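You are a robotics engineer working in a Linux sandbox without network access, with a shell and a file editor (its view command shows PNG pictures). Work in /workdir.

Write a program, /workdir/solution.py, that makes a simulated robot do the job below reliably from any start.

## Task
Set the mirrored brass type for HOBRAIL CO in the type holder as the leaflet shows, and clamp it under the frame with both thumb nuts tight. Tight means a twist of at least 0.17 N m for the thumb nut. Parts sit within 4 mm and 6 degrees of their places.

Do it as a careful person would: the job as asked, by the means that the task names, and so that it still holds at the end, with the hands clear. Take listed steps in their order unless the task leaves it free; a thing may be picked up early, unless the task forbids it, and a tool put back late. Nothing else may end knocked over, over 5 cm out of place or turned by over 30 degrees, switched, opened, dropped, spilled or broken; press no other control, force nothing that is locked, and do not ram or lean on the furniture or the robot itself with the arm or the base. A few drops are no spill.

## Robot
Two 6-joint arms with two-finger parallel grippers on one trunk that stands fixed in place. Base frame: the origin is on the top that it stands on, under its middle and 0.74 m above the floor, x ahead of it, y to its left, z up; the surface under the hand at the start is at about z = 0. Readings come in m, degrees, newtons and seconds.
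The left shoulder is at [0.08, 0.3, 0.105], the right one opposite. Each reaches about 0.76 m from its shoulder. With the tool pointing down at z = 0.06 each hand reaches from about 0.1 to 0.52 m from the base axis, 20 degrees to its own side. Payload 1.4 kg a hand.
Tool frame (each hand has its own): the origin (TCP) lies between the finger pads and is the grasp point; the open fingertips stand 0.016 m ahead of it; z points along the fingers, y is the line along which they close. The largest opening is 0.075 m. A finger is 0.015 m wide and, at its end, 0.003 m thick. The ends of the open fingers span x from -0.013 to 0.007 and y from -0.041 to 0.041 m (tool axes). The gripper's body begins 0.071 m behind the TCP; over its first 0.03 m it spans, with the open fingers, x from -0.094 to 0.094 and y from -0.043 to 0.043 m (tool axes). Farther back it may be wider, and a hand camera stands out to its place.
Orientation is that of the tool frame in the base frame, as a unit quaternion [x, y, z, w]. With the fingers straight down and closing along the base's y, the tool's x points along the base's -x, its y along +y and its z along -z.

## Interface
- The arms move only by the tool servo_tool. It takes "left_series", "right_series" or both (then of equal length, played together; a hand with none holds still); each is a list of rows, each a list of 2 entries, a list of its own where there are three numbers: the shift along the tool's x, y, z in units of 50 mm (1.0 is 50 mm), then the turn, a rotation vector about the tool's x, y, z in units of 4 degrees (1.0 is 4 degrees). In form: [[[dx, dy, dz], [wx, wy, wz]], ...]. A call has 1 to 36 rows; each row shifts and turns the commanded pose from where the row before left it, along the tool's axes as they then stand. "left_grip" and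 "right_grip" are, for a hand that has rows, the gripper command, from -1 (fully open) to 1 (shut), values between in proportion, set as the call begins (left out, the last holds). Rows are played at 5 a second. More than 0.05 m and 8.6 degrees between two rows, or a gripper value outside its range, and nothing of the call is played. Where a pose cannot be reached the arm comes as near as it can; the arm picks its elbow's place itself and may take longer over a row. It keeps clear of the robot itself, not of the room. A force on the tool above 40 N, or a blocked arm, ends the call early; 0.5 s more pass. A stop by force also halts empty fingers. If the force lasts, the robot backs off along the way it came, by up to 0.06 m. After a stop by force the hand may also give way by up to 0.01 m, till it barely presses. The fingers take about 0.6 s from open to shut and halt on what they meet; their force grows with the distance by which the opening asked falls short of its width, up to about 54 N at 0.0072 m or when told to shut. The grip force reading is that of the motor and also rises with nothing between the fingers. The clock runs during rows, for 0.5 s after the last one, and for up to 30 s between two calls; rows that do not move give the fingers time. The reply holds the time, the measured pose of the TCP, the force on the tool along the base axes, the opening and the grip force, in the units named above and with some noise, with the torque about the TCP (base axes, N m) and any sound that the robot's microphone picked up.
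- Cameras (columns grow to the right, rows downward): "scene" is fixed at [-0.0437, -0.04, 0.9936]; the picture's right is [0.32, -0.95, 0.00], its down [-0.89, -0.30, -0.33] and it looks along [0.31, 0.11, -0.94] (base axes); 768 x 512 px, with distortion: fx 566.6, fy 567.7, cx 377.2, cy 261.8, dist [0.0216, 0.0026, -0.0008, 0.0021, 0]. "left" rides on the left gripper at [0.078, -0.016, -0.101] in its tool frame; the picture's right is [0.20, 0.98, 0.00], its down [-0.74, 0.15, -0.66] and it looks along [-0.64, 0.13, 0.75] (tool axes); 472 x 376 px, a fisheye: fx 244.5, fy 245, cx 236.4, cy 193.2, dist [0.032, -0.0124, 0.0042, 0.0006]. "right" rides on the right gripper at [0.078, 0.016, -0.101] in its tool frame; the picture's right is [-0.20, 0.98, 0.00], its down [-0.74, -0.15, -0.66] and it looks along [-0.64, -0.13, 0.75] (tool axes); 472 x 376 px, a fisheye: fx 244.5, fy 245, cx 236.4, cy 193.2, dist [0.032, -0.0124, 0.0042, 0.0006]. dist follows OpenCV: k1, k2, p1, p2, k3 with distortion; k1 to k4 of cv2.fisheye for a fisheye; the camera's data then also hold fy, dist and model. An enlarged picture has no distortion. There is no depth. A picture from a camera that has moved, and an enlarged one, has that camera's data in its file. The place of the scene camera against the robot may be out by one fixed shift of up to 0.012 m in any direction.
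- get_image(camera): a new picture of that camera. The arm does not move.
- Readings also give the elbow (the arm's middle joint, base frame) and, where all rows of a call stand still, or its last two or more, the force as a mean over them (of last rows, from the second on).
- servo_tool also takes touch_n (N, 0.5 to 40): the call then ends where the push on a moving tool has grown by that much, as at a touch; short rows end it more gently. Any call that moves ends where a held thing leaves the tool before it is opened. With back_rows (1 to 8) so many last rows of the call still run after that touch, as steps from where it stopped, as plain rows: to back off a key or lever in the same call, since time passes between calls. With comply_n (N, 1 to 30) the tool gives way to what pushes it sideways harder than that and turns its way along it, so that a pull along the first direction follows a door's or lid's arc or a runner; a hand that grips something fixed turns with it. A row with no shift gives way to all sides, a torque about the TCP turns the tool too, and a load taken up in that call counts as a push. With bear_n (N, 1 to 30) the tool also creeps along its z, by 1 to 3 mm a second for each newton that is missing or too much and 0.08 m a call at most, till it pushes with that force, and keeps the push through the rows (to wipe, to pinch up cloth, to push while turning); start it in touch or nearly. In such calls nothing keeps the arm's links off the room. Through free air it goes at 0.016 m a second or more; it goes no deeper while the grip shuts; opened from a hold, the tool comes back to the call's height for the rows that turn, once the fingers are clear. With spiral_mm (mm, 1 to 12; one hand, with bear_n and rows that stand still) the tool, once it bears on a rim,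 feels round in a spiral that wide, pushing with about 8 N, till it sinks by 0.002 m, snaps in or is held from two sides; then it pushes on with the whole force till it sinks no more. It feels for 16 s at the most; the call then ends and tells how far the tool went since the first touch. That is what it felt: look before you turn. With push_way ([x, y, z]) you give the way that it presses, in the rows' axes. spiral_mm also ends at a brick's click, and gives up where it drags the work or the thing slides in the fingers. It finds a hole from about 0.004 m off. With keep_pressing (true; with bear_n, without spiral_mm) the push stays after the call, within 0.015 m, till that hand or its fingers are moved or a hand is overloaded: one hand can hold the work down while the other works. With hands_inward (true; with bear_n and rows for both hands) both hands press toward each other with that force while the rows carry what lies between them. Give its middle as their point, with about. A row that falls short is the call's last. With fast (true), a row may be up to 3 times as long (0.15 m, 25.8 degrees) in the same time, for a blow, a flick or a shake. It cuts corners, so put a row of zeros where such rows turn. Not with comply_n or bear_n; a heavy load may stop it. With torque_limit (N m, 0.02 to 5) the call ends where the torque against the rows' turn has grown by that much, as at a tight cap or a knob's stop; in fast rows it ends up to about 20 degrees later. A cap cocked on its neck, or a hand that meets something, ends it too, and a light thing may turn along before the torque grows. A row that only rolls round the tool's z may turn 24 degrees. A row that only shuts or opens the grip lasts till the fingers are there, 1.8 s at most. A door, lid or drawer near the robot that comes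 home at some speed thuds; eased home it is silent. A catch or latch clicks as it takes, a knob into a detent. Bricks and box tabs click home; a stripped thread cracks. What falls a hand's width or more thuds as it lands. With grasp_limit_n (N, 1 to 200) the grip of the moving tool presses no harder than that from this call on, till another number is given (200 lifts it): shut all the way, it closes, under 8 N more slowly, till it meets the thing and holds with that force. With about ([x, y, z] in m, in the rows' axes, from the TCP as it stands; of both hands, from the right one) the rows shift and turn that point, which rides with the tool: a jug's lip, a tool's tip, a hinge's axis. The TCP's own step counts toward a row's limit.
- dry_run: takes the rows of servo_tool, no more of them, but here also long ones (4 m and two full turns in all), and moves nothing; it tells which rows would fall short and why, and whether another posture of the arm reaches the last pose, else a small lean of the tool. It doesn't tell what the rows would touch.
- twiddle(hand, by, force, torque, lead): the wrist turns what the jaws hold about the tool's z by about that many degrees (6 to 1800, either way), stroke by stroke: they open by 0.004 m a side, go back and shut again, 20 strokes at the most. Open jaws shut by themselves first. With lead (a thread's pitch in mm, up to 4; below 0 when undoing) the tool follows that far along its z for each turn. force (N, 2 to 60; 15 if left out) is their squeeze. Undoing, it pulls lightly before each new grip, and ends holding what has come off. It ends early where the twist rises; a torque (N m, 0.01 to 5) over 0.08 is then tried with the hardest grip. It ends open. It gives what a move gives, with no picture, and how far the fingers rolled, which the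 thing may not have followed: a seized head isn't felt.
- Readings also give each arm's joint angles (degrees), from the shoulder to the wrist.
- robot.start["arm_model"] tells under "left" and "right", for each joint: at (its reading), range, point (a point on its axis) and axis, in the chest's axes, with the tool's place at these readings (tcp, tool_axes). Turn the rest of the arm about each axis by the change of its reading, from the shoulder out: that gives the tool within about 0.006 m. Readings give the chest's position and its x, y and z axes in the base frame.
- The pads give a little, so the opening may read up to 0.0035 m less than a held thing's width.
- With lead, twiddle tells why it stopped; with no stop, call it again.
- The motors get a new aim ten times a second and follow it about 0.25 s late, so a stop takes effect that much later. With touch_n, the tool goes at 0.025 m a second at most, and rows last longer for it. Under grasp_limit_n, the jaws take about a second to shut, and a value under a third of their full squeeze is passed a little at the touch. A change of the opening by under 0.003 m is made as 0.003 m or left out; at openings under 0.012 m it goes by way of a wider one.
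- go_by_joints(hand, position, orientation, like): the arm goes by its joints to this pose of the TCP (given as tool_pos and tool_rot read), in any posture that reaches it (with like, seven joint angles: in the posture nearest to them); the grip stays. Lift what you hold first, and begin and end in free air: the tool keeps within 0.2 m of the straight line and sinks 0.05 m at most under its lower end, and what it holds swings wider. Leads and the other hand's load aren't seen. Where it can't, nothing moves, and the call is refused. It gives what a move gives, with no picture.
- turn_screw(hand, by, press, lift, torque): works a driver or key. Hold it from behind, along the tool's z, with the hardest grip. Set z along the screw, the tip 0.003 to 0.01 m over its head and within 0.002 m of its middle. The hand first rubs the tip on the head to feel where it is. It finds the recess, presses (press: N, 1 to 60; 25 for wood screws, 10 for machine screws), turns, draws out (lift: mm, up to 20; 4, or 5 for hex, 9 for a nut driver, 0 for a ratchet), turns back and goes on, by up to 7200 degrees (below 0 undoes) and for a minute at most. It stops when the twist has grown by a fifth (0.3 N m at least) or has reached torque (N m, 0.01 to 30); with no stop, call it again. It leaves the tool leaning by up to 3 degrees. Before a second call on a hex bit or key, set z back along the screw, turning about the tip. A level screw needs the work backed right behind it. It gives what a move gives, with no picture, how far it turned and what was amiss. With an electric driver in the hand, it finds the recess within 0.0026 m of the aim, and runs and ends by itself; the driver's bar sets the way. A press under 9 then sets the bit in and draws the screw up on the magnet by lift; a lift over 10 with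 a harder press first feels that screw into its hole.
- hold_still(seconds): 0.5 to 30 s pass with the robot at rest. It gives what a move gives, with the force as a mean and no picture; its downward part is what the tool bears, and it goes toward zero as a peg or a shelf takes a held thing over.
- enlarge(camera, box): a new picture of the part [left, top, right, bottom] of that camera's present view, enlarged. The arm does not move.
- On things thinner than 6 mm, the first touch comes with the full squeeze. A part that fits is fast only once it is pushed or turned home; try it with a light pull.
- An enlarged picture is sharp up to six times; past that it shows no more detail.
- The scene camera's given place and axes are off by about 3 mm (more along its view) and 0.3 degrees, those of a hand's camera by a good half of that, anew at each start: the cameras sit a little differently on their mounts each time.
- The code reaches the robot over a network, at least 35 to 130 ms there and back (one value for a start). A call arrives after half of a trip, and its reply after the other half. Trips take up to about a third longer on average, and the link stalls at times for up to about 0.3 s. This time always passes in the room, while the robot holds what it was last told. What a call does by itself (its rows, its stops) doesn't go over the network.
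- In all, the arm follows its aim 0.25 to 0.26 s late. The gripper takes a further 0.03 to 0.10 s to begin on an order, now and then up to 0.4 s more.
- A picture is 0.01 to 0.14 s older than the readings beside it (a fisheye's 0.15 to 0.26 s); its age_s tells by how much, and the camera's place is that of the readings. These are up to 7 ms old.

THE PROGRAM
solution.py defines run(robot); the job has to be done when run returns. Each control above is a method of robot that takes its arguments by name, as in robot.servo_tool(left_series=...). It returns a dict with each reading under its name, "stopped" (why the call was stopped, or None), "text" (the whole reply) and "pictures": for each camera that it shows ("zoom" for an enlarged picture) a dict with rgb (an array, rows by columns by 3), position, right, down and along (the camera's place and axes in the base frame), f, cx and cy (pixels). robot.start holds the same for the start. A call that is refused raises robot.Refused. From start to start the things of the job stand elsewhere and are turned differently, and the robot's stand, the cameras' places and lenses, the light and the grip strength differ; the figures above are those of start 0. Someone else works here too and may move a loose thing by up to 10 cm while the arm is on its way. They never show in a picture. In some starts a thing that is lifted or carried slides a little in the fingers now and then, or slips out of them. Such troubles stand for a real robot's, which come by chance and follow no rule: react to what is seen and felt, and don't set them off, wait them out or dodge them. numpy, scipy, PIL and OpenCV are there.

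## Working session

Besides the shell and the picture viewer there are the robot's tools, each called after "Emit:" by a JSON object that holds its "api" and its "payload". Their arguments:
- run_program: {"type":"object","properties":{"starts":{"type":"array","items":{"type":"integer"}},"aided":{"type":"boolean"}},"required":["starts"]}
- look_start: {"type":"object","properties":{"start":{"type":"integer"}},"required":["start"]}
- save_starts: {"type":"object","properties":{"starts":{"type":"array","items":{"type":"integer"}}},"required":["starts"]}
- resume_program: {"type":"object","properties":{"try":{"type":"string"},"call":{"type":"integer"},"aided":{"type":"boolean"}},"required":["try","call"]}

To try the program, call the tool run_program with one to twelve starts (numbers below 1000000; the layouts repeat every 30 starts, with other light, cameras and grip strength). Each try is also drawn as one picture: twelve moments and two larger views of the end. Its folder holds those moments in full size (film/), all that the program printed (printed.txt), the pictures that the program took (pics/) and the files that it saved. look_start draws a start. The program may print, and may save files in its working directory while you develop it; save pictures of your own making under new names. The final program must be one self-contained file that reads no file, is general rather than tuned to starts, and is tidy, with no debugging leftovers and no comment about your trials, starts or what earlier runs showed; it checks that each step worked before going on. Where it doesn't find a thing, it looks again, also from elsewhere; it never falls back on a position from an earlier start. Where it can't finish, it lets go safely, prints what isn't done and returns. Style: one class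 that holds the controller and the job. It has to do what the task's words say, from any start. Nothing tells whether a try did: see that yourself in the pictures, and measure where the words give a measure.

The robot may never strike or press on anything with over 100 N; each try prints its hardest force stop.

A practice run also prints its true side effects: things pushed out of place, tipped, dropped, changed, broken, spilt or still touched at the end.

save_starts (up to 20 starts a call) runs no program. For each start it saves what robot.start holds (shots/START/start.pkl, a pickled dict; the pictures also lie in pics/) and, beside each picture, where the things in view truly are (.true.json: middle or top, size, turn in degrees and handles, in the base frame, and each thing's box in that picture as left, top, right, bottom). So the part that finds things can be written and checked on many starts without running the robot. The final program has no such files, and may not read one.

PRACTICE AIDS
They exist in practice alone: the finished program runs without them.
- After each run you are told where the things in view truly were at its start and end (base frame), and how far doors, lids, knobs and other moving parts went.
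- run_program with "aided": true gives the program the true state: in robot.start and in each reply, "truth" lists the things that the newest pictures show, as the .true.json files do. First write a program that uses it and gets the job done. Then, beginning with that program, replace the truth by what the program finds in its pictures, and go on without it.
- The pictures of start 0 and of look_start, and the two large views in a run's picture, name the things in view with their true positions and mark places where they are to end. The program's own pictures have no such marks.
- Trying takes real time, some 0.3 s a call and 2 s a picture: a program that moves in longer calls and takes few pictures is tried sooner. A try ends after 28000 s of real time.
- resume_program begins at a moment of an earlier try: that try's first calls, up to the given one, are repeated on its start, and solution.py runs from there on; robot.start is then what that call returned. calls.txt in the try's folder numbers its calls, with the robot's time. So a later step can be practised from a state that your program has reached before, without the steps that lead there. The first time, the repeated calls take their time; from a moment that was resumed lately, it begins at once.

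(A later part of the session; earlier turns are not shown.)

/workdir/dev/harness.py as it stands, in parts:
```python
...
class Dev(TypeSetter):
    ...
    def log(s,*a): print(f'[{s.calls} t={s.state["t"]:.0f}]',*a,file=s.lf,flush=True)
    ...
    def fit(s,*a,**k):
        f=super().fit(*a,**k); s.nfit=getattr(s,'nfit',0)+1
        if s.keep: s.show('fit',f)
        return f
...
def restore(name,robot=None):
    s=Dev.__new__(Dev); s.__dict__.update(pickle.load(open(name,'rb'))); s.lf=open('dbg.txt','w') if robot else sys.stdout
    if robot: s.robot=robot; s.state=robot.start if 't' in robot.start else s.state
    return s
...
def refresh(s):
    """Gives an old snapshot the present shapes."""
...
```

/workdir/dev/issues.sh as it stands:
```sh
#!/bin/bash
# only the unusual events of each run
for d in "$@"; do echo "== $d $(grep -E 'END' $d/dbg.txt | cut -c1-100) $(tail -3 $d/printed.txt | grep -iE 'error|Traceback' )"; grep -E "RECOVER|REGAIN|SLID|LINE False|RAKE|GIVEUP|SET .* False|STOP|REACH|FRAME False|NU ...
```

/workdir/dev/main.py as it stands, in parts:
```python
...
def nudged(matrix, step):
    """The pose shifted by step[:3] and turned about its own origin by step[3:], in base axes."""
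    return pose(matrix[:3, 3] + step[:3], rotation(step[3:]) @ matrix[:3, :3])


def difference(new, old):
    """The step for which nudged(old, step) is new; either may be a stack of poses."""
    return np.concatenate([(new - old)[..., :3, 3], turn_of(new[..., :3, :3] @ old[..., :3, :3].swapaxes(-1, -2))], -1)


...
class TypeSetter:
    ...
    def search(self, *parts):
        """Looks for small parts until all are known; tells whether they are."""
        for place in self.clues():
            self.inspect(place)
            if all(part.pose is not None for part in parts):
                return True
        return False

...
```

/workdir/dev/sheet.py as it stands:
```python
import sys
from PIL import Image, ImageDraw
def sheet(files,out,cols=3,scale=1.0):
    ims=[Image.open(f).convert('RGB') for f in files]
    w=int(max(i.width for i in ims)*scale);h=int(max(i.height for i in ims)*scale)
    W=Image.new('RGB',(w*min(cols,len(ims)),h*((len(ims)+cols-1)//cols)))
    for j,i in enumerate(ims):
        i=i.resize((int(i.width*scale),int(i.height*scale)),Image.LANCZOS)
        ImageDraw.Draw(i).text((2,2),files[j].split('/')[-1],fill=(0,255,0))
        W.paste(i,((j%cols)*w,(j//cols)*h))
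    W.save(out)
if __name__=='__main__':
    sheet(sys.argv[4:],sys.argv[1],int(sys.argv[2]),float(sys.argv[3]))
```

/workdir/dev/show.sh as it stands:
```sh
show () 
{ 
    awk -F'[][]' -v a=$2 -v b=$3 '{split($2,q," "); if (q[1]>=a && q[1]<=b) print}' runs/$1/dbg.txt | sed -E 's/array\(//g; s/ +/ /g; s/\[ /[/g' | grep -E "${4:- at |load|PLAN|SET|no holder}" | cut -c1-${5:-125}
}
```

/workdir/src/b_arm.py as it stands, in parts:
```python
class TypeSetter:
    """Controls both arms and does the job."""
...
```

View /workdir/dev/t.png

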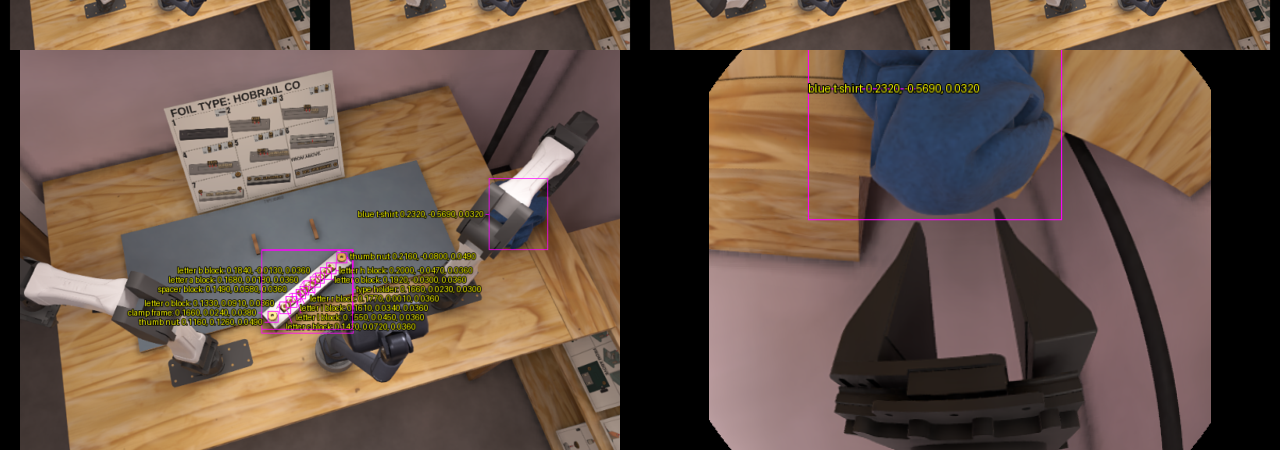

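Emit:
{"api": "run_program", "payload": {"starts": [15,16,18,19,2,17], "aided": true}}

```text
start 15: the program ran to its end; ended at 1375 s after 766 calls; force stops 0; side effects: none; picture: runs/040_start15/film.png
truly, at the start (base frame, m): type holder middle [0.261, 0.118, 0.03], turned -94.0 degrees; letter h block middle [0.311, -0.132, 0.024], turned 77.0 degrees; letter o block middle [0.228, 0.502, 0.024], turned -98.0 degrees; letter b block middle [0.404, -0.132, 0.024], turned -103.0 degrees; letter r block middle [0.422, 0.538, 0.024], turned 89.0 degrees; letter a block middle [0.223, 0.405, 0.024], turned 50.0 degrees; letter i block middle [0.328, -0.001, 0.024], turned 173.0 degrees; letter l block middle [0.402, 0.028, 0.024], turned -116.0 degrees; spacer block middle [0.29, 0.435, 0.024], turned -90.0 degrees; letter c block middle [0.276, -0.092, 0.024], turned 29.0 degrees; letter o block middle [0.464, 0.271, 0.024], turned -144.0 degrees; clamp frame middle [0.38, 0.19, 0.024], turned -90.0 degrees; thumb nut middle [0.455, 0.167, 0.02], turned -157.0 degrees; thumb nut middle [0.393, -0.027, 0.02], turned -47.0 degrees; type board middle [0.345, 0.19, 0.01], turned -90.0 degrees; blue t-shirt middle [0.282, -0.419, 0.032], its own corners (two of the hem, then the upper outer ends) [[0.361, -0.415, 0.001], [0.289, -0.423, 0.001], [0.233, -0.321, 0.001], [0.337, -0.496, 0.001]], the middle of its top edge [0.198, -0.397, 0.005], 20% lying open
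truly, at the end (base frame, m): type holder middle [0.26, 0.118, 0.03], turned -94.0 degrees; letter h block middle [0.255, 0.04, 0.036], turned 86.0 degrees; letter o block middle [0.264, 0.193, 0.036], turned 86.0 degrees; letter b block middle [0.257, 0.077, 0.036], turned -94.0 degrees; letter r block middle [0.258, 0.093, 0.036], turned -94.0 degrees; letter a block middle [0.259, 0.113, 0.036], turned -94.0 degrees; letter i block middle [0.26, 0.129, 0.036], turned 86.0 degrees; letter l block middle [0.261, 0.143, 0.036], turned -94.0 degrees; spacer block middle [0.262, 0.156, 0.036], turned 86.0 degrees; letter c block middle [0.263, 0.172, 0.036], turned -94.0 degrees; letter o block middle [0.256, 0.059, 0.036], turned 86.0 degrees; clamp frame middle [0.26, 0.118, 0.038], turned -94.0 degrees; thumb nut middle [0.267, 0.232, 0.049], turned 140.0 degrees; thumb nut middle [0.252, 0.003, 0.049], turned -100.0 degrees; blue t-shirt middle [0.282, -0.419, 0.032], its own corners (two of the hem, then the upper outer ends) [[0.361, -0.415, 0.001], [0.289, -0.423, 0.001], [0.233, -0.321, 0.001], [0.337, -0.496, 0.001]], the middle of its top edge [0.198, -0.397, 0.005], 20% lying open; type board middle [0.345, 0.19, 0.01], turned -90.0 degrees
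[]

start 16: the program ran to its end; ended at 1611 s after 929 calls; force stops 0; side effects: none; picture: runs/040_start16/film.png
truly, at the start (base frame, m): type holder middle [0.141, -0.052, 0.03], turned 87.0 degrees; letter h block middle [0.147, -0.212, 0.024], turned -111.0 degrees; letter o block middle [0.169, 0.356, 0.024], turned 59.0 degrees; letter b block middle [0.382, -0.17, 0.024], turned 2.0 degrees; letter r block middle [0.29, 0.314, 0.024], turned -76.0 degrees; letter a block middle [0.188, 0.31, 0.024], turned -121.0 degrees; letter i block middle [0.432, -0.074, 0.024], turned -63.0 degrees; letter l block middle [0.331, -0.065, 0.024], turned 117.0 degrees; spacer block middle [0.24, 0.335, 0.024], turned -90.0 degrees; letter c block middle [0.274, -0.261, 0.024], turned 75.0 degrees; letter o block middle [0.398, 0.128, 0.024], turned 174.0 degrees; clamp frame middle [0.33, 0.09, 0.024], turned -90.0 degrees; thumb nut middle [0.418, 0.179, 0.02], turned -112.0 degrees; thumb nut middle [0.417, 0.052, 0.02], turned -55.0 degrees; type board middle [0.295, 0.09, 0.01], turned -90.0 degrees; type leaflet middle [0.573, 0.074, 0.133], turned -90.0 degrees
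truly, at the end (base frame, m): type holder middle [0.141, -0.052, 0.03], turned 87.0 degrees; letter h block middle [0.137, -0.129, 0.036], turned -93.0 degrees; letter o block middle [0.145, 0.023, 0.036], turned -93.0 degrees; letter b block middle [0.139, -0.092, 0.036], turned -93.0 degrees; letter r block middle [0.14, -0.076, 0.036], turned -93.0 degrees; letter a block middle [0.14, -0.057, 0.036], turned -93.0 degrees; letter i block middle [0.141, -0.04, 0.036], turned 87.0 degrees; letter l block middle [0.142, -0.027, 0.036], turned -93.0 degrees; spacer block middle [0.143, -0.013, 0.036], turned 87.0 degrees; letter c block middle [0.144, 0.003, 0.036], turned -93.0 degrees; letter o block middle [0.138, -0.11, 0.036], turned 87.0 degrees; clamp frame middle [0.141, -0.052, 0.038], turned -93.0 degrees; thumb nut middle [0.146, 0.063, 0.049], turned 88.0 degrees; thumb nut middle [0.135, -0.166, 0.049], turned 54.0 degrees; blue t-shirt middle [0.232, -0.519, 0.032], its own corners (two of the hem, then the upper outer ends) [[0.311, -0.515, 0.001], [0.239, -0.523, 0.001], [0.183, -0.421, 0.001], [0.287, -0.596, 0.001]], the middle of its top edge [0.148, -0.497, 0.005], 20% lying open
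[]

start 18: the program ran to its end; ended at 1298 s after 814 calls; force stops 0; side effects: none; picture: runs/040_start18/film.png
truly, at the start (base frame, m): type holder middle [0.236, 0.117, 0.03], turned 90.0 degrees; letter h block middle [0.325, -0.237, 0.024], turned -13.0 degrees; letter o block middle [0.316, 0.438, 0.024], turned 35.0 degrees; letter b block middle [0.465, -0.207, 0.024], turned 84.0 degrees; letter r block middle [0.366, 0.399, 0.024], turned 83.0 degrees; letter a block middle [0.22, 0.333, 0.024], turned -79.0 degrees; letter i block middle [0.316, -0.124, 0.024], turned -169.0 degrees; letter l block middle [0.33, 0.189, 0.024], turned 38.0 degrees; spacer block middle [0.29, 0.335, 0.024], turned -90.0 degrees; letter c block middle [0.191, -0.168, 0.024], turned 178.0 degrees; letter o block middle [0.477, 0.218, 0.024], turned 8.0 degrees; clamp frame middle [0.38, 0.09, 0.024], turned -90.0 degrees; thumb nut middle [0.406, 0.246, 0.02], turned -80.0 degrees; thumb nut middle [0.436, 0.093, 0.02], turned -27.0 degrees; type board middle [0.345, 0.09, 0.01], turned -90.0 degrees; blue t-shirt middle [0.282, -0.519, 0.032], its own corners (two of the hem, then the upper outer ends) [[0.361, -0.515, 0.001], [0.289, -0.523, 0.001], [0.233, -0.421, 0.001], [0.337, -0.596, 0.001]], the middle of its top edge [0.198, -0.497, 0.005], 20% lying open
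truly, at the end (base frame, m): type holder middle [0.235, 0.116, 0.03], turned 90.0 degrees; letter h block middle [0.234, 0.039, 0.036], turned 90.0 degrees; letter o block middle [0.235, 0.192, 0.036], turned -91.0 degrees; letter b block middle [0.234, 0.076, 0.036], turned -90.0 degrees; letter r block middle [0.235, 0.092, 0.036], turned -90.0 degrees; letter a block middle [0.234, 0.111, 0.036], turned -90.0 degrees; letter i block middle [0.234, 0.128, 0.036], turned -90.0 degrees; letter l block middle [0.234, 0.141, 0.036], turned -90.0 degrees; spacer block middle [0.235, 0.155, 0.036], turned 90.0 degrees; letter c block middle [0.235, 0.171, 0.036], turned -90.0 degrees; letter o block middle [0.234, 0.058, 0.036], turned -90.0 degrees; clamp frame middle [0.234, 0.117, 0.038], turned -90.0 degrees; thumb nut middle [0.235, 0.231, 0.049], turned -6.0 degrees; thumb nut middle [0.234, 0.002, 0.049], turned -124.0 degrees; blue t-shirt middle [0.282, -0.519, 0.032], its own corners (two of the hem, then the upper outer ends) [[0.361, -0.515, 0.001], [0.289, -0.523, 0.001], [0.233, -0.421, 0.001], [0.337, -0.596, 0.001]], the middle of its top edge [0.198, -0.497, 0.005], 20% lying open
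[]

start 19: the program ran to its end; ended at 1629 s after 945 calls; force stops 0; side effects: none; picture: runs/040_start19/film.png
truly, at the start (base frame, m): type holder middle [0.22, 0.002, 0.03], turned 109.0 degrees; letter h block middle [0.308, -0.234, 0.024], turned -157.0 degrees; letter o block middle [0.309, 0.467, 0.024], turned 119.0 degrees; letter b block middle [0.37, -0.168, 0.024], turned -114.0 degrees; letter r block middle [0.384, 0.442, 0.024], turned 12.0 degrees; letter a block middle [0.201, 0.324, 0.024], turned 46.0 degrees; letter i block middle [0.355, -0.127, 0.024], turned 155.0 degrees; letter l block middle [0.445, 0.008, 0.024], turned 110.0 degrees; spacer block middle [0.255, 0.307, 0.024], turned -164.0 degrees; letter c block middle [0.255, -0.257, 0.024], turned 81.0 degrees; letter o block middle [0.311, 0.186, 0.024], turned 177.0 degrees; clamp frame middle [0.362, 0.084, 0.024], turned -90.0 degrees; thumb nut middle [0.46, 0.302, 0.02], turned 176.0 degrees; thumb nut middle [0.321, -0.072, 0.02], turned -5.0 degrees; type board middle [0.327, 0.084, 0.01], turned -90.0 degrees; blue t-shirt middle [0.282, -0.519, 0.032], its own corners (two of the hem, then the upper outer ends) [[0.361, -0.515, 0.001], [0.289, -0.523, 0.001], [0.233, -0.421, 0.001], [0.337, -0.596, 0.001]], the middle of its top edge [0.198, -0.497, 0.005], 20% lying open
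truly, at the end (base frame, m): type holder middle [0.22, 0.001, 0.03], turned 109.0 degrees; letter h block middle [0.245, -0.072, 0.036], turned -71.0 degrees; letter o block middle [0.195, 0.074, 0.036], turned 109.0 degrees; letter b block middle [0.233, -0.037, 0.036], turned -71.0 degrees; letter r block middle [0.228, -0.022, 0.036], turned -71.0 degrees; letter a block middle [0.221, -0.003, 0.036], turned -71.0 degrees; letter i block middle [0.216, 0.013, 0.036], turned -71.0 degrees; letter l block middle [0.212, 0.025, 0.036], turned -71.0 degrees; spacer block middle [0.207, 0.038, 0.036], turned 109.0 degrees; letter c block middle [0.202, 0.054, 0.036], turned -71.0 degrees; letter o block middle [0.238, -0.054, 0.036], turned 109.0 degrees; clamp frame middle [0.22, 0.001, 0.038], turned -71.0 degrees; thumb nut middle [0.183, 0.11, 0.049], turned -136.0 degrees; thumb nut middle [0.256, -0.107, 0.049], turned 125.0 degrees; blue t-shirt middle [0.282, -0.519, 0.032], its own corners (two of the hem, then the upper outer ends) [[0.361, -0.515, 0.001], [0.289, -0.523, 0.001], [0.233, -0.421, 0.001], [0.337, -0.596, 0.001]], the middle of its top edge [0.198, -0.497, 0.005], 20% lying open
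[]

start 2: the program ran to its end; ended at 1598 s after 855 calls; force stops 0; side effects: none; picture: runs/040_start2/film.png
truly, at the start (base frame, m): type holder middle [0.219, -0.022, 0.03], turned -91.0 degrees; letter o block middle [0.223, 0.373, 0.024], turned -101.0 degrees; letter b block middle [0.292, -0.372, 0.024], turned -72.0 degrees; letter r block middle [0.407, 0.26, 0.024], turned -122.0 degrees; letter a block middle [0.207, 0.189, 0.024], turned -110.0 degrees; letter i block middle [0.375, -0.186, 0.024], turned 176.0 degrees; letter l block middle [0.378, -0.122, 0.024], turned 131.0 degrees; spacer block middle [0.237, 0.223, 0.024], turned -91.0 degrees; letter c block middle [0.204, -0.41, 0.024], turned -137.0 degrees; letter o block middle [0.427, 0.039, 0.024], turned -126.0 degrees; clamp frame middle [0.324, -0.023, 0.024], turned -91.0 degrees; thumb nut middle [0.249, 0.177, 0.02], turned -162.0 degrees; thumb nut middle [0.397, -0.053, 0.02], turned -41.0 degrees; type board middle [0.289, -0.022, 0.01], turned -91.0 degrees; type leaflet middle [0.565, -0.01, 0.133], turned -90.0 degrees; blue t-shirt middle [0.232, -0.619, 0.032], its own corners (two of the hem, then the upper outer ends) [[0.311, -0.615, 0.001], [0.239, -0.623, 0.001], [0.183, -0.521, 0.001], [0.287, -0.696, 0.001]], the middle of its top edge [0.148, -0.597, 0.005], 20% lying open
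truly, at the end (base frame, m): type holder middle [0.219, -0.022, 0.03], turned -90.0 degrees; letter h block middle [0.219, -0.1, 0.036], turned 90.0 degrees; letter o block middle [0.22, 0.054, 0.036], turned 90.0 degrees; letter b block middle [0.219, -0.062, 0.036], turned -90.0 degrees; letter r block middle [0.219, -0.046, 0.036], turned -90.0 degrees; letter a block middle [0.219, -0.027, 0.036], turned -90.0 degrees; letter i block middle [0.22, -0.01, 0.036], turned -90.0 degrees; letter l block middle [0.219, 0.003, 0.036], turned -90.0 degrees; spacer block middle [0.22, 0.017, 0.036], turned -90.0 degrees; letter c block middle [0.22, 0.033, 0.036], turned -91.0 degrees; letter o block middle [0.219, -0.08, 0.036], turned 90.0 degrees; clamp frame middle [0.219, -0.021, 0.038], turned -91.0 degrees; thumb nut middle [0.22, 0.093, 0.049], turned 40.0 degrees; thumb nut middle [0.218, -0.137, 0.049], turned -108.0 degrees; blue t-shirt middle [0.232, -0.619, 0.032], its own corners (two of the hem, then the upper outer ends) [[0.311, -0.615, 0.001], [0.239, -0.623, 0.001], [0.183, -0.521, 0.001], [0.287, -0.696, 0.001]], the middle of its top edge [0.148, -0.597, 0.005], 20% lying open
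[]

start 17: the program ran to its end; ended at 1627 s after 919 calls; force stops 0; side effects: none; picture: runs/040_start17/film.png
truly, at the start (base frame, m): type holder middle [0.275, 0.09, 0.03], turned -90.0 degrees; letter h block middle [0.237, -0.241, 0.024], turned 126.0 degrees; letter o block middle [0.299, 0.45, 0.024], turned 91.0 degrees; letter b block middle [0.394, -0.215, 0.024], turned -155.0 degrees; letter r block middle [0.451, 0.366, 0.024], turned 162.0 degrees; letter a block middle [0.151, 0.267, 0.011], turned -73.0 degrees; letter i block middle [0.452, -0.044, 0.024], turned -74.0 degrees; letter l block middle [0.44, 0.07, 0.024], turned 96.0 degrees; spacer block middle [0.232, 0.34, 0.024], turned 108.0 degrees; letter c block middle [0.216, -0.177, 0.024], turned 107.0 degrees; letter o block middle [0.461, 0.258, 0.024], turned -30.0 degrees; clamp frame middle [0.38, 0.09, 0.024], turned -90.0 degrees; thumb nut middle [0.491, 0.147, 0.02], turned -9.0 degrees; thumb nut middle [0.346, -0.099, 0.02], turned -128.0 degrees; type board middle [0.345, 0.09, 0.01], turned -90.0 degrees; blue t-shirt middle [0.282, -0.519, 0.032], its own corners (two of the hem, then the upper outer ends) [[0.361, -0.515, 0.001], [0.289, -0.523, 0.001], [0.233, -0.421, 0.001], [0.337, -0.596, 0.001]], the middle of its top edge [0.198, -0.497, 0.005], 20% lying open
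truly, at the end (base frame, m): type holder middle [0.275, 0.089, 0.03], turned -90.0 degrees; letter h block middle [0.275, 0.012, 0.036], turned -90.0 degrees; letter o block middle [0.275, 0.165, 0.036], turned -90.0 degrees; letter b block middle [0.275, 0.049, 0.036], turned -90.0 degrees; letter r block middle [0.275, 0.065, 0.036], turned -90.0 degrees; letter a block middle [0.275, 0.084, 0.036], turned -90.0 degrees; letter i block middle [0.275, 0.101, 0.036], turned -90.0 degrees; letter l block middle [0.275, 0.114, 0.036], turned -90.0 degrees; spacer block middle [0.275, 0.128, 0.036], turned -90.0 degrees; letter c block middle [0.275, 0.144, 0.036], turned -90.0 degrees; letter o block middle [0.275, 0.031, 0.036], turned -90.0 degrees; clamp frame middle [0.275, 0.09, 0.038], turned -90.0 degrees; thumb nut middle [0.275, 0.204, 0.049], turned 76.0 degrees; thumb nut middle [0.275, -0.025, 0.049], turned -174.0 degrees; blue t-shirt middle [0.282, -0.519, 0.032], its own corners (two of the hem, then the upper outer ends) [[0.361, -0.515, 0.001], [0.289, -0.523, 0.001], [0.233, -0.421, 0.001], [0.337, -0.596, 0.001]], the middle of its top edge [0.198, -0.497, 0.005], 20% lying open
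[]
```

```bash
cd /workdir && sed -i 's/STOP twiddle|torque against|the twist/STOP twiddle|torque grew|the twist|load False w 0|SET .* False.*XX/' dev/issues.sh && N=10 W=110 dev/issues.sh runs/040_*
```

```text
== runs/040_start15 [766 t=1375] END [] 1151s 
[201 t=379] GIVEUP right B w 32.0
== runs/040_start16 [929 t=1610] END [] 1412s 
[559 t=903] SET O left False
== runs/040_start17 [919 t=1627] END [] 1433s 
[265 t=431] PLAN A [162 268 12] None 21.8s
[278 t=470] GIVEUP left _ w 18.0
[285 t=479] PLAN A [162 268 12] None 21.2s
[295 t=515] GIVEUP left A w 21.5
[302 t=527] RAKE drawn out True
[639 t=1023] SET O left False
== runs/040_start18 [814 t=1298] END [] 1216s 
[250 t=395] REACH as the arm can: row 1 (row 1: the arm can't take that pose from this posture; short by 0.0 m
[473 t=685] SET O left False
== runs/040_start19 [945 t=1629] END [] 1442s 
[465 t=778] GIVEUP left _ w 32.1
[596 t=962] SET O left False
[813 t=1308] REGAIN True
== runs/040_start2 [855 t=1598] END [] 1385s 
[127 t=291] PLAN H [ 138 -318 12] None 22.2s
[144 t=329] GIVEUP right C w 18.0
[151 t=341] PLAN H [ 138 -318 12] None 21.9s
[163 t=377] GIVEUP right H w 24.9
[170 t=388] RAKE drawn out True
[493 t=846] SLID [ 0.5 -0.1 -0.7 -0.3 -2.7 0.4]
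```

```bash
cd /workdir && . dev/show.sh; for x in "040_start16 535 580" "040_start18 452 492" "040_start19 575 615"; do set -- $x; echo == $1; show $1 $2 $3 " at |SET|LINE" 200 | sed -E 's/F \[[^]]*\]//; s/ t=[0-9]+//; s/LINE.* L /LINE L /' | awk '{ if ($0 !~ / at / || $5+0 < 34) print }' | cut -c1-100; done
```

```text
== 040_start16
[548] at [79.8 -3. 29.6] [-12.2 -0.6 -0.2]  TRUE [78.15 -0.91 26.5 ] tilt 13
[550] at [74.9 -4.6 22.4] [-12.4 1.5 -0.1]  TRUE [74.21 -2.12 19.5 ] tilt 13
[552] at [74.9 -4.5 22.5] [-12.4 1.5 -0.1]  TRUE [74.21 -2.12 19.5 ] tilt 13
[554] at [74.9 -4.6 22.4] [-12.4 1.5 -0. ]  TRUE [74.21 -2.12 19.5 ] tilt 13
[556] at [74.9 -4.5 22.4] [-12.6 1.5 -0.1]  TRUE [74.21 -2.12 19.5 ] tilt 13
[558] at [74. -2.3 21.1] [-1.5 1.9 0.2]  TRUE [74.16 -1.12 21.5 ] tilt 3
[559] SET O left False
[567] at [79.6 3.1 30. ] [12. 0.5 0.1]  TRUE [79.05 1.14 29.5 ] tilt 11
[569] at [74.8 2.9 24.2] [12.1 1.2 0.4]  TRUE [75.05 0.93 23.5 ] tilt 11
[571] at [74.4 3.1 22.7] [11.9 1.3 0.4]  TRUE [75.05 0.93 22.5 ] tilt 11
[573] at [74.5 2.8 20.8] [11.9 1.3 0.4]  TRUE [75.05 0.93 20.5 ] tilt 11
[575] at [75.2 0.4 18. ] [0.6 2.6 0.6]  TRUE [75.11 -0.07 15.5 ] tilt 1
[577] at [76. -0.7 12.6] [-0.1 4. 0.6]  TRUE [76.11 -0.02 12.5 ] tilt 4
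[579] at [74.8 -0. 16.7] [0.2 2. 0.6]  TRUE [75.05 0.93 16.5 ] tilt 2
== 040_start18
[462] at [80.2 -2.4 29.3] [-12.3 0.2 -0.1]  TRUE [79. -1. 26.5] tilt 12
[464] at [75.5 -3.1 21.9] [-12. -0.9 0.3]  TRUE [75. -2. 19.5] tilt 12
[466] at [74.8 -3.1 22.1] [-12.3 0.6 0.1]  TRUE [75. -2. 19.5] tilt 12
[468] at [74.8 -3.1 22.1] [-12.3 0.5 0. ]  TRUE [75. -2. 19.5] tilt 12
[470] at [75. -2.7 22.1] [-12.4 0.5 0.1]  TRUE [75. -2. 19.5] tilt 12
[472] at [75. -1.6 21. ] [-1.7 0.3 0.6]  TRUE [75. -2. 21.5] tilt 3
[473] SET O left False
[481] at [78.6 4.4 28.4] [11.5 0.8 -0.4]  TRUE [78. 2. 27.5] tilt 11
[483] at [79.6 4.1 26.8] [12. 0.4 0.1]  TRUE [79. 1. 26.5] tilt 12
[485] at [79.2 3.3 28.5] [12.1 0.2 0.1]  TRUE [79. 0. 27.5] tilt 12
[487] at [74.9 2.6 23.4] [12.2 0.8 0.2]  TRUE [75. 0. 23.5] tilt 12
[489] at [75.1 2.5 22. ] [12. 0.8 0.3]  TRUE [75. 0. 21.5] tilt 12
[491] at [75. 2.3 20. ] [12. 1. 0.2]  TRUE [75. 0. 19.5] tilt 12
== 040_start19
[585] at [79.5 -2.4 30.3] [-12.9 0.3 0.3]  TRUE [79.05 -0.78 28.5 ] tilt 13
[587] at [74.7 -2.7 21.1] [-11.4 0.2 -0.5]  TRUE [74.95 -0.42 19.5 ] tilt 12
[589] at [75.4 0.3 17.8] [-0. 0.6 0.1]  TRUE [76.22 0.2 17.5 ] tilt 1
[591] at [75.8 1.1 20. ] [0.8 0.8 -0. ]  TRUE [76.22 0.2 17.5 ] tilt 1
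[593] at [76.2 1.2 20.1] [0.9 0.5 -0. ]  TRUE [76.22 0.2 17.5 ] tilt 1
[595] at [76.3 1. 20.1] [1.1 0. 0. ]  TRUE [76.22 0.2 17.5 ] tilt 2
[596] SET O left False
[604] at [80.3 2.8 30.3] [12.1 0.1 0.3]  TRUE [81.27 -0.49 29.5 ] tilt 12
[606] at [74. 1.6 19.6] [12.1 1.4 -0.1]  TRUE [74.62 -1.37 19.5 ] tilt 12
[608] at [75.5 0.5 19.4] [1.1 2.5 -0. ]  TRUE [75.89 -0.75 16.5 ] tilt 1
[610] at [76. -0.2 14.4] [1.5 3.8 0.4]  TRUE [76.84 -1.07 14.5 ] tilt 3
[612] at [76.4 1.2 17.2] [0.8 2.2 -0.2]  TRUE [76.84 -1.07 15.5 ] tilt 1
[614] at [76.6 1. 17.6] [1. 1.4 -0.3]  TRUE [76.84 -1.07 15.5 ] tilt 1
```

```bash
cd /workdir && for d in runs/03[0-9]_* runs/04*; do [ -f $d/dbg.txt ] && grep -q "END" $d/dbg.txt && echo "$(basename $d): $(grep -E 'GIVEUP|SLID|left the tool' $d/dbg.txt | sed -E 's/\[[0-9]+ t=([0-9]+)\]/\1/; s/STOP servo_tool stopped in (row [0-9]+).*/LEFT \1/; s/ +/ /g; s/GIVEUP (left|right)/G/' | cut -c1-34 | tr '\n' ';')"; done; python3 - <<'E'
import re,glob
# in-hand shifts found by check_load
for f in sorted(glob.glob('/workdir/runs/039*/dbg.txt')+glob.glob('/workdir/runs/040*/dbg.txt')):
    o=[];last=None
    for l in open(f):
        m=re.search(r'PLAN (\S+)',l)
        if m: name=m[1]; last=None
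        m=re.search(r'load True.*in tool \[\s*(\S+)\s+(\S+)\s+(\S+?)\s*\]',l)
        if m:
            p=[float(x) for x in m.groups()]
            if last and max(abs(p[0]-last[0]),abs(p[2]-last[2]))>2.5: o.append(f'{name}({p[0]-last[0]:.0f},{p[2]-last[2]:.0f})')
            last=p
    print(f[14:25],o)
E
```

```text
030_start0: 358 LEFT row 6;358 G B w 0.0;424 G B w 29.9;843 SLID [-0.2 0.2 0.2 0.1 1.3 0.1;1104 LEFT row 4;1104 G nut w 0.4;
030_start14: 287 SLID [ 2.2 -0.1 2.2 -0.4 0.6 -;443 LEFT row 13;443 G A w 1.4;971 G _ w 20.9;1409 G frame w 49.5;
030_start17: 356 G B w 31.5;
030_start2: 
036_start1: 270 G H w 32.4;532 G R w 18.0;704 G I w 27.8;1232 G frame w 49.6;1367 G frame w 49.6;1502 G frame w 49.6;
036_start4: 300 LEFT row 5;300 G B w 0.0;325 LEFT row 6;325 G B w 0.0;565 G I w 17.5;732 G _ w 17.8;
036_start5: 
036_start6: 671 SLID [ 1.6 0.4 4. 0. -4.1 0.1];
036_start7: 304 LEFT row 6;304 G B w 0.0;508 G B w 0.0;548 G B w 0.0;586 G B w 0.0;700 G R w 31.5;1131 LEFT row 19;1146 G O w 0.0;
036_start8: 474 LEFT row 6;474 G H w 0.0;597 G H w 32.6;635 G H w 32.6;844 G B w 17.9;929 G B w 17.9;963 LEFT row 6;963 G B w 3.4;1052 G B w 17.9;1087 LEFT row 12;1092 G B w 0.0;
038_start1: 404 G O w 32.8;
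038_start10: 402 G R w 31.3;969 G C w 18.0;
038_start11: 312 G H w 32.7;
038_start8: 
039_start10: 
039_start12: 738 SLID [-2.4 0.4 3. -0.3 -3.1 0.;
039_start13: 631 SLID [ 6.5 0.1 8.9 0.2 13.4 0.;
039_start8: 344 LEFT row 5;344 G B w 0.2;423 LEFT row 5;423 G R w 0.0;904 SLID [ 2.6 0.5 1.2 -0.6 6.2 0.;1001 G nut w 22.6;1043 G nut w 22.9;
040_start15: 379 G B w 32.0;
040_start16: 
040_start17: 470 G _ w 18.0;515 G A w 21.5;
040_start18: 
040_start19: 778 G _ w 32.1;
040_start2: 329 G C w 18.0;377 G H w 24.9;846 SLID [ 0.5 -0.1 -0.7 -0.3 -2.7;
039_start10 []
039_start12 []
039_start13 []
039_start8/ []
040_start15 []
040_start16 []
040_start17 []
040_start18 []
040_start19 ['L(-3,-1)', 'frame(3,0)']
040_start2/ ['_(-2,3)']
```

```bash
cd /workdir && . dev/show.sh; show 039_start8 600 735 "PLAN|GIVEUP|SET|LINE|load|NUT|FRAME|SLID|RAKE" 130 | head -40
```

```text
[605 t=904] SLID [2.6 0.5 1.2 -0.6 6.2 0.2]
[606 t=907] SET O left False
[608 t=909] load True w 18.1 F 29.2 in tool [0.55 0.86 32.67] [-0.95 3.61 -0.01]
[624 t=928] SET O left True
[626 t=929] LINE True H 0.2,1.0(-0.1) O 0.3,0.3(-0.1) B 0.3,0.1(-0.3) R 0.3,-0.1(0.1) A 0.4,0.2(0.0) I 0.4,0.2(-0.4) L 0.5,0.2(-0.
[626 t=929] PLAN frame [335. 30. 20.] ('left', 1, [0., 0., -1.]), None) 0.1s
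[643 t=946] load True w 49.4 F 51.0 in tool [-9.77 -0.01 16.74] [-0.06 -1.04 0.41]
[645 t=950] load True w 49.4 F 51.3 in tool [-9.69 0.85 18.29] [0.31 0.41 0.18]
[658 t=960] load True w 49.4 F 50.8 in tool [-9.7 0.58 18.93] [0.3 0.7 0.18]
[665 t=966] load True w 49.4 F 50.4 in tool [-9.46 0.31 19.28] [0.31 0.73 0.15]
[674 t=976] FRAME True
[674 t=976] PLAN nut [421. 34. 12.] ('left', 1, [-0., -0., -1.]), None) 0.8s
[685 t=994] load True w 22.6 F 29.0 in tool [0.9 0.27 22.51] [-0.19 0.55 0. ]
[687 t=998] load True w 22.6 F 29.0 in tool [0.91 -0. 23.14] [-0.3 0.35 0. ]
[692 t=1001] NUT start False [([-113.1, -1.6, 45.5], -149.0, 2)]
[692 t=1001] GIVEUP left nut w 22.6
[694 t=1007] load True w 22.6 F 29.2 in tool [1.49 -0.05 22.31] [-0.49 0.43 0. ]
[699 t=1014] PLAN nut [400. 156. 12.] ('left', 1, [-0., -0., -1.]), None) 0.8s
[712 t=1032] load True w 22.9 F 27.2 in tool [-0.46 0.52 22.98] [-0.1 0.39 0. ]
[715 t=1040] load True w 22.9 F 27.8 in tool [-0.88 0.13 22.71] [-0.11 -0.93 -0. ]
[719 t=1043] NUT start False [([-114.0, -1.1, 42.5], 165.0, 2)]
[719 t=1043] GIVEUP left nut w 22.9
[721 t=1047] load True w 22.9 F 27.4 in tool [-0.61 -0.08 22.8 ] [-0.23 -1.09 -0. ]
[726 t=1054] PLAN nut [233. 105. 12.] ('right', 1, [0., 0., -1.]), None) 1.2s
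```

```bash
cd /workdir && . dev/show.sh; show 039_start8 686 692 . 150; show 039_start8 716 719 . 150; show 040_start19 808 816 . 150;  python3 dev/sheet.py dev/s.png 3 0.8 $(. dev/show.sh; (show 039_start8 692 692 "fit" ; show 039_start8 719 719 "fit"; show 040_start19 808 812 fit | tail -1) | awk '{print $3}' | head -3 | (read a; read b; read c; printf "runs/039_start8/v%03d.jpg runs/039_start8/v%03d.jpg runs/040_start19/v%03d.jpg" $a $b $c))
```

```text
[687 t=998] 310 fit left nut sc 0.82 sh 0.81 st 0.6 [0.2 -0.2 -0.6 0.2 -0. 0. ] err [2.6 -10.69] yaw -72.1 tz 0.077 tilt 2
[687 t=998] 311 fit x4 left nut sc 0.83 sh 0.81 st 0.4 [0.3 -0.1 -0.8 0.2 -0.1 0. ] err [2.66 -10.57] yaw -72.1 tz 0.077 tilt 2
[687 t=998] load True w 22.6 F 29.0 in tool [0.91 -0. 23.14] [-0.3 0.35 0. ]
[688 t=998] 312 fit x9 left holder sc 0.62 sh 0.51 st 1.2 [-0. 1.8 0.6 0.2 -0. 0.4] err [2.83 -10.27] yaw 0.8 tz 0.03 tilt 0
[688 t=998] at [-115.5 0.4 59.8] [-0.3 -0.2 22.1] F [0.9, -1.4, -0.8] TRUE [-115.37 -1.59 57.5 ] tilt 2
[689 t=998] 313 fit x9 left holder sc 0.57 sh 0.30 st 1.3 [0.5 0.4 -0. 0.3 -0.4 -0.1] err [3.32 -9.91] yaw 0.7 tz 0.03 tilt 0
[689 t=998] at [-115.7 0.4 60.2] [0.1 -0.4 22.2] F [0.9, -1.4, -0.8] TRUE [-115.37 -1.59 57.5 ] tilt 2
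[691 t=1001] 314 fit x9 left holder sc 0.55 sh 0.28 st 1.1 [0.9 0.4 0.2 0.2 -0.4 -0. ] err [3.73 -9.93] yaw 0.8 tz 0.03 tilt 0
[691 t=1001] at [-114.4 0.6 47.4] [-0.1 0.1 22.4] F [0.3, -1.5, 0.2] TRUE [-113.14 -1.56 45.5 ] tilt 2
[692 t=1001] 315 fit x9 left holder sc 0.54 sh 0.28 st 1.4 [0.8 0.7 0.3 0.5 -0.4 0.1] err [3.58 -9.63] yaw 0.9 tz 0.03 tilt 0
[692 t=1001] no holder
[692 t=1001] NUT start False [([-113.1, -1.6, 45.5], -149.0, 2)]
[692 t=1001] GIVEUP left nut w 22.6
[716 t=1040] 326 fit x9 left holder sc 0.63 sh 0.51 st 1.2 [-0.1 0.5 0.2 0.4 -0.2 0.2] err [2.7 -9.81] yaw 1.0 tz 0.03 tilt 0
[716 t=1040] at [-116. -1.1 66.1] [-1. 0.7 22.4] F [0.8, -0.2, 0.0] TRUE [-114.91 -2.92 63.5 ] tilt 3
[717 t=1040] 327 fit x9 left holder sc 0.57 sh 0.31 st 1.2 [0.3 0.1 -0.5 0.3 -0.4 -0.1] err [2.98 -9.73] yaw 0.9 tz 0.03 tilt 0
[717 t=1040] at [-116.3 -1.1 66.3] [-0.9 0.5 22.5] F [0.8, -0.2, 0.0] TRUE [-114.91 -2.92 63.5 ] tilt 3
[719 t=1043] 328 fit x9 left holder sc 0.52 sh 0.25 st 1.3 [1.3 0.5 0. 0.3 -0.4 -0.1] err [4.01 -9.3 ] yaw 0.9 tz 0.03 tilt 0
[719 t=1043] no holder
[719 t=1043] NUT start False [([-114.0, -1.1, 42.5], 165.0, 2)]
[719 t=1043] GIVEUP left nut w 22.9
[812 t=1304] 327 locate scene holder sc 0.73 sh 1.00 st 2.3 [-0.6 -0.4 2.2 0.1 0.1 -0. ] err [-2.89 -3.71] yaw -0.2 tz 0.03 tilt 0
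[812 t=1304] LONG holder True [217. -3. 12.]
[813 t=1308] REGAIN True
[816 t=1315] 328 fit x9 right holder sc 0.70 sh 0.21 st 2.2 [2.9 1.1 2. 0.7 -0.3 -0.1] err [-0.04 -2.57] yaw -0.3 tz 0.03 tilt 0Traceback (most recent call last):
  File "/workdir/dev/sheet.py", line 13, in <module>
    sheet(sys.argv[4:],sys.argv[1],int(sys.argv[2]),float(sys.argv[3]))
    ~~~~~^^^^^^^^^^^^^^^^^^^^^^^^^^^^^^^^^^^^^^^^^^^^^^^^^^^^^^^^^^^^^^
  File "/workdir/dev/sheet.py", line 4, in sheet
    ims=[Image.open(f).convert('RGB') for f in files]
         ~~~~~~~~~~^^^
    fp = builtins.open(filename, "rb")
FileNotFoundError: [Errno 2] No such file or directory: 'runs/040_start19/v000.jpg'
```

View /workdir/dev/s.png

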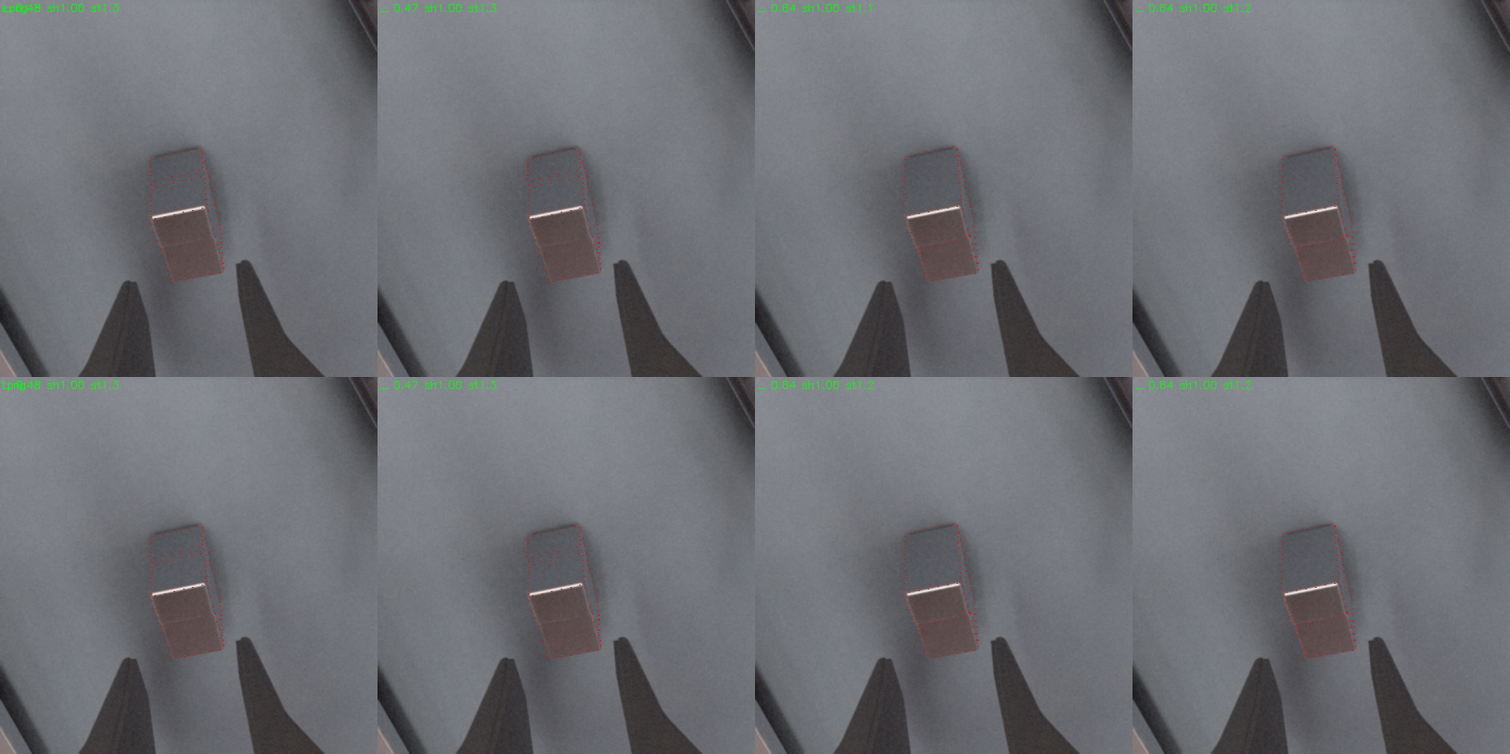

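```bash
cd /workdir && . dev/show.sh; show 040_start19 796 811 . 130 | tail -7; python3 dev/sheet.py dev/s.png 3 0.85 runs/039_start8/v312.jpg runs/039_start8/v315.jpg runs/040_start19/v325.jpg
```

```text
[798 t=1267] 323 fit x9 right holder sc 0.55 sh 0.21 st 1.3 [0.9 -0.4 1.5 0.2 -0.3 -0.2] err [-1.07 -4.27] yaw -0.2 tz 0.03 tilt 0
[800 t=1269] 324 fit x9 right holder sc 0.56 sh 0.21 st 1.9 [1.4 -0.5 1.7 0.4 -0.6 -0.3] err [-0.59 -4.37] yaw -0.3 tz 0.03 tilt 0
[802 t=1279] twist 240 {'torque_limit': 0.12} [([-114.2, 0.2, 30.5], -85.0, 0)]
[805 t=1288] 325 fit x9 right holder sc 0.55 sh 0.21 st 1.6 [0.9 -0.2 1.1 -0.1 0.3 -0.7] err [-1.15 -4.07] yaw -0.7 tz 0.03 tilt 0
[807 t=1290] 326 locate right holder sc 0.63 sh 0.37 st 1.0 [0.4 -0.1 1.2 0.2 -0.2 -0.2] err [-1.56 -3.93] yaw -0.2 tz 0.03 tilt 0
```

View /workdir/dev/s.png

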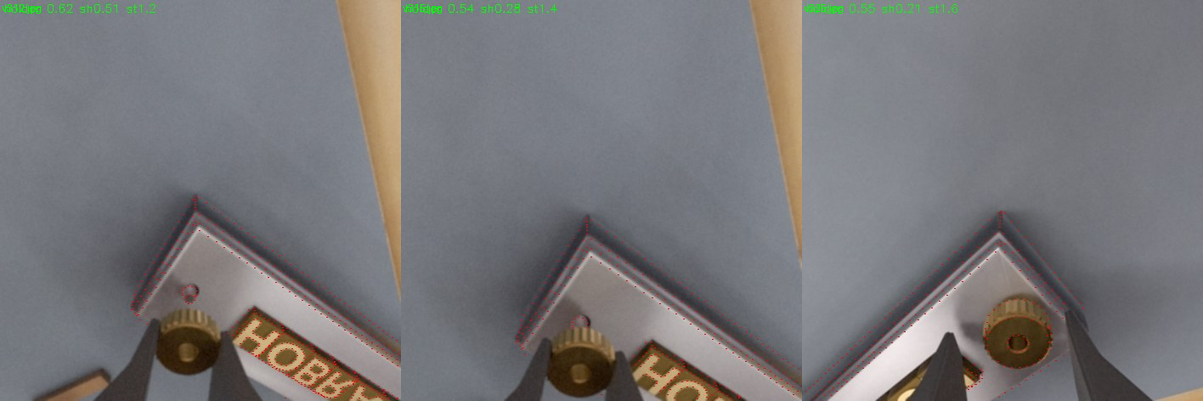

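```bash
cd /workdir && cat > dev/t_faint.py <<'E'
import sys,glob; sys.path.insert(0,'/workdir/dev')
from harness import *
import multiprocessing as mp
s=refresh(restore(sorted(glob.glob('/workdir/runs/040_start19/snap*.pkl'))[0]))
def job(f):
    d=pickle.load(open(f,'rb')); F=Record(**d['fit'])
    if F.shape.name!='holder' or not d['tag'].startswith('fit x') or d['view']['camera']=='scene': return None
    v=Record(**d['view']); v.image=np.log(cv2.imdecode(d['png'],1).astype(np.float32)+25)
    sh=Record(**vars(F.shape)); keep=F.shown
    rng=np.random.default_rng(1); a=rng.uniform(0,6.28); off=np.r_[np.cos(a)*rng.uniform(15,80),np.sin(a)*rng.uniform(15,80),0,0,0,rng.normal(0,10)]
    o=[]
    for faint in (.05,.035,.025):
        sh.faint=faint
        occ=v.blockers
        sub=Record(**{**vars(sh),'points':sh.points[keep],'runs':sh.runs[keep],'normals':sh.normals[keep]})
        g=TypeSetter.fit(s,v,sub,F.guess,F.prior,occ,F.pose)
        w=None
        for k in range(3):
            q=TypeSetter.fit(s,v,sh,nudged(F.guess,off),F.prior,occ)
            if q and q.strain<7 and (w is None or q.score>w.score): w=q
        o+=[g.score if g else 0,w.score if w else 0,np.linalg.norm(difference(g.pose,F.pose)[:3]) if g else 0]
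    return [F.score]+o
if __name__=='__main__':
    fs=sorted(glob.glob('/workdir/runs/039*/v*.pkl')+glob.glob('/workdir/runs/040*/v*.pkl'))[::4]
    with mp.Pool(2) as p: R=np.array([r for r in p.map(job,fs,8) if r])
    print(len(R),'logged',np.percentile(R[:,0],[0,1,5,25,50]))
    for i,faint in enumerate((.05,.035,.025)):
        print(faint,'right',np.percentile(R[:,1+3*i],[0,1,5,25,50]),'wrong',np.percentile(R[:,2+3*i],[50,75,95,99,100]),'moved',np.percentile(R[:,3+3*i],[50,95]))
E
export OMP_NUM_THREADS=1; time python3 dev/t_faint.py
```

```text
488 logged [0.53 0.57 0.6  0.68 0.74]
0.05 right [0.51 0.57 0.6  0.68 0.73] wrong [0.08 0.1  0.15 0.18 0.23] moved [0.06 1.51]
0.035 right [0.55 0.58 0.62 0.7  0.74] wrong [0.12 0.15 0.2  0.22 0.26] moved [0.07 1.52]
0.025 right [0.56 0.59 0.63 0.71 0.75] wrong [0.17 0.21 0.26 0.28 0.31] moved [0.09 1.53]
real	1m57.173s
user	3m45.614s
sys	0m2.497s
```

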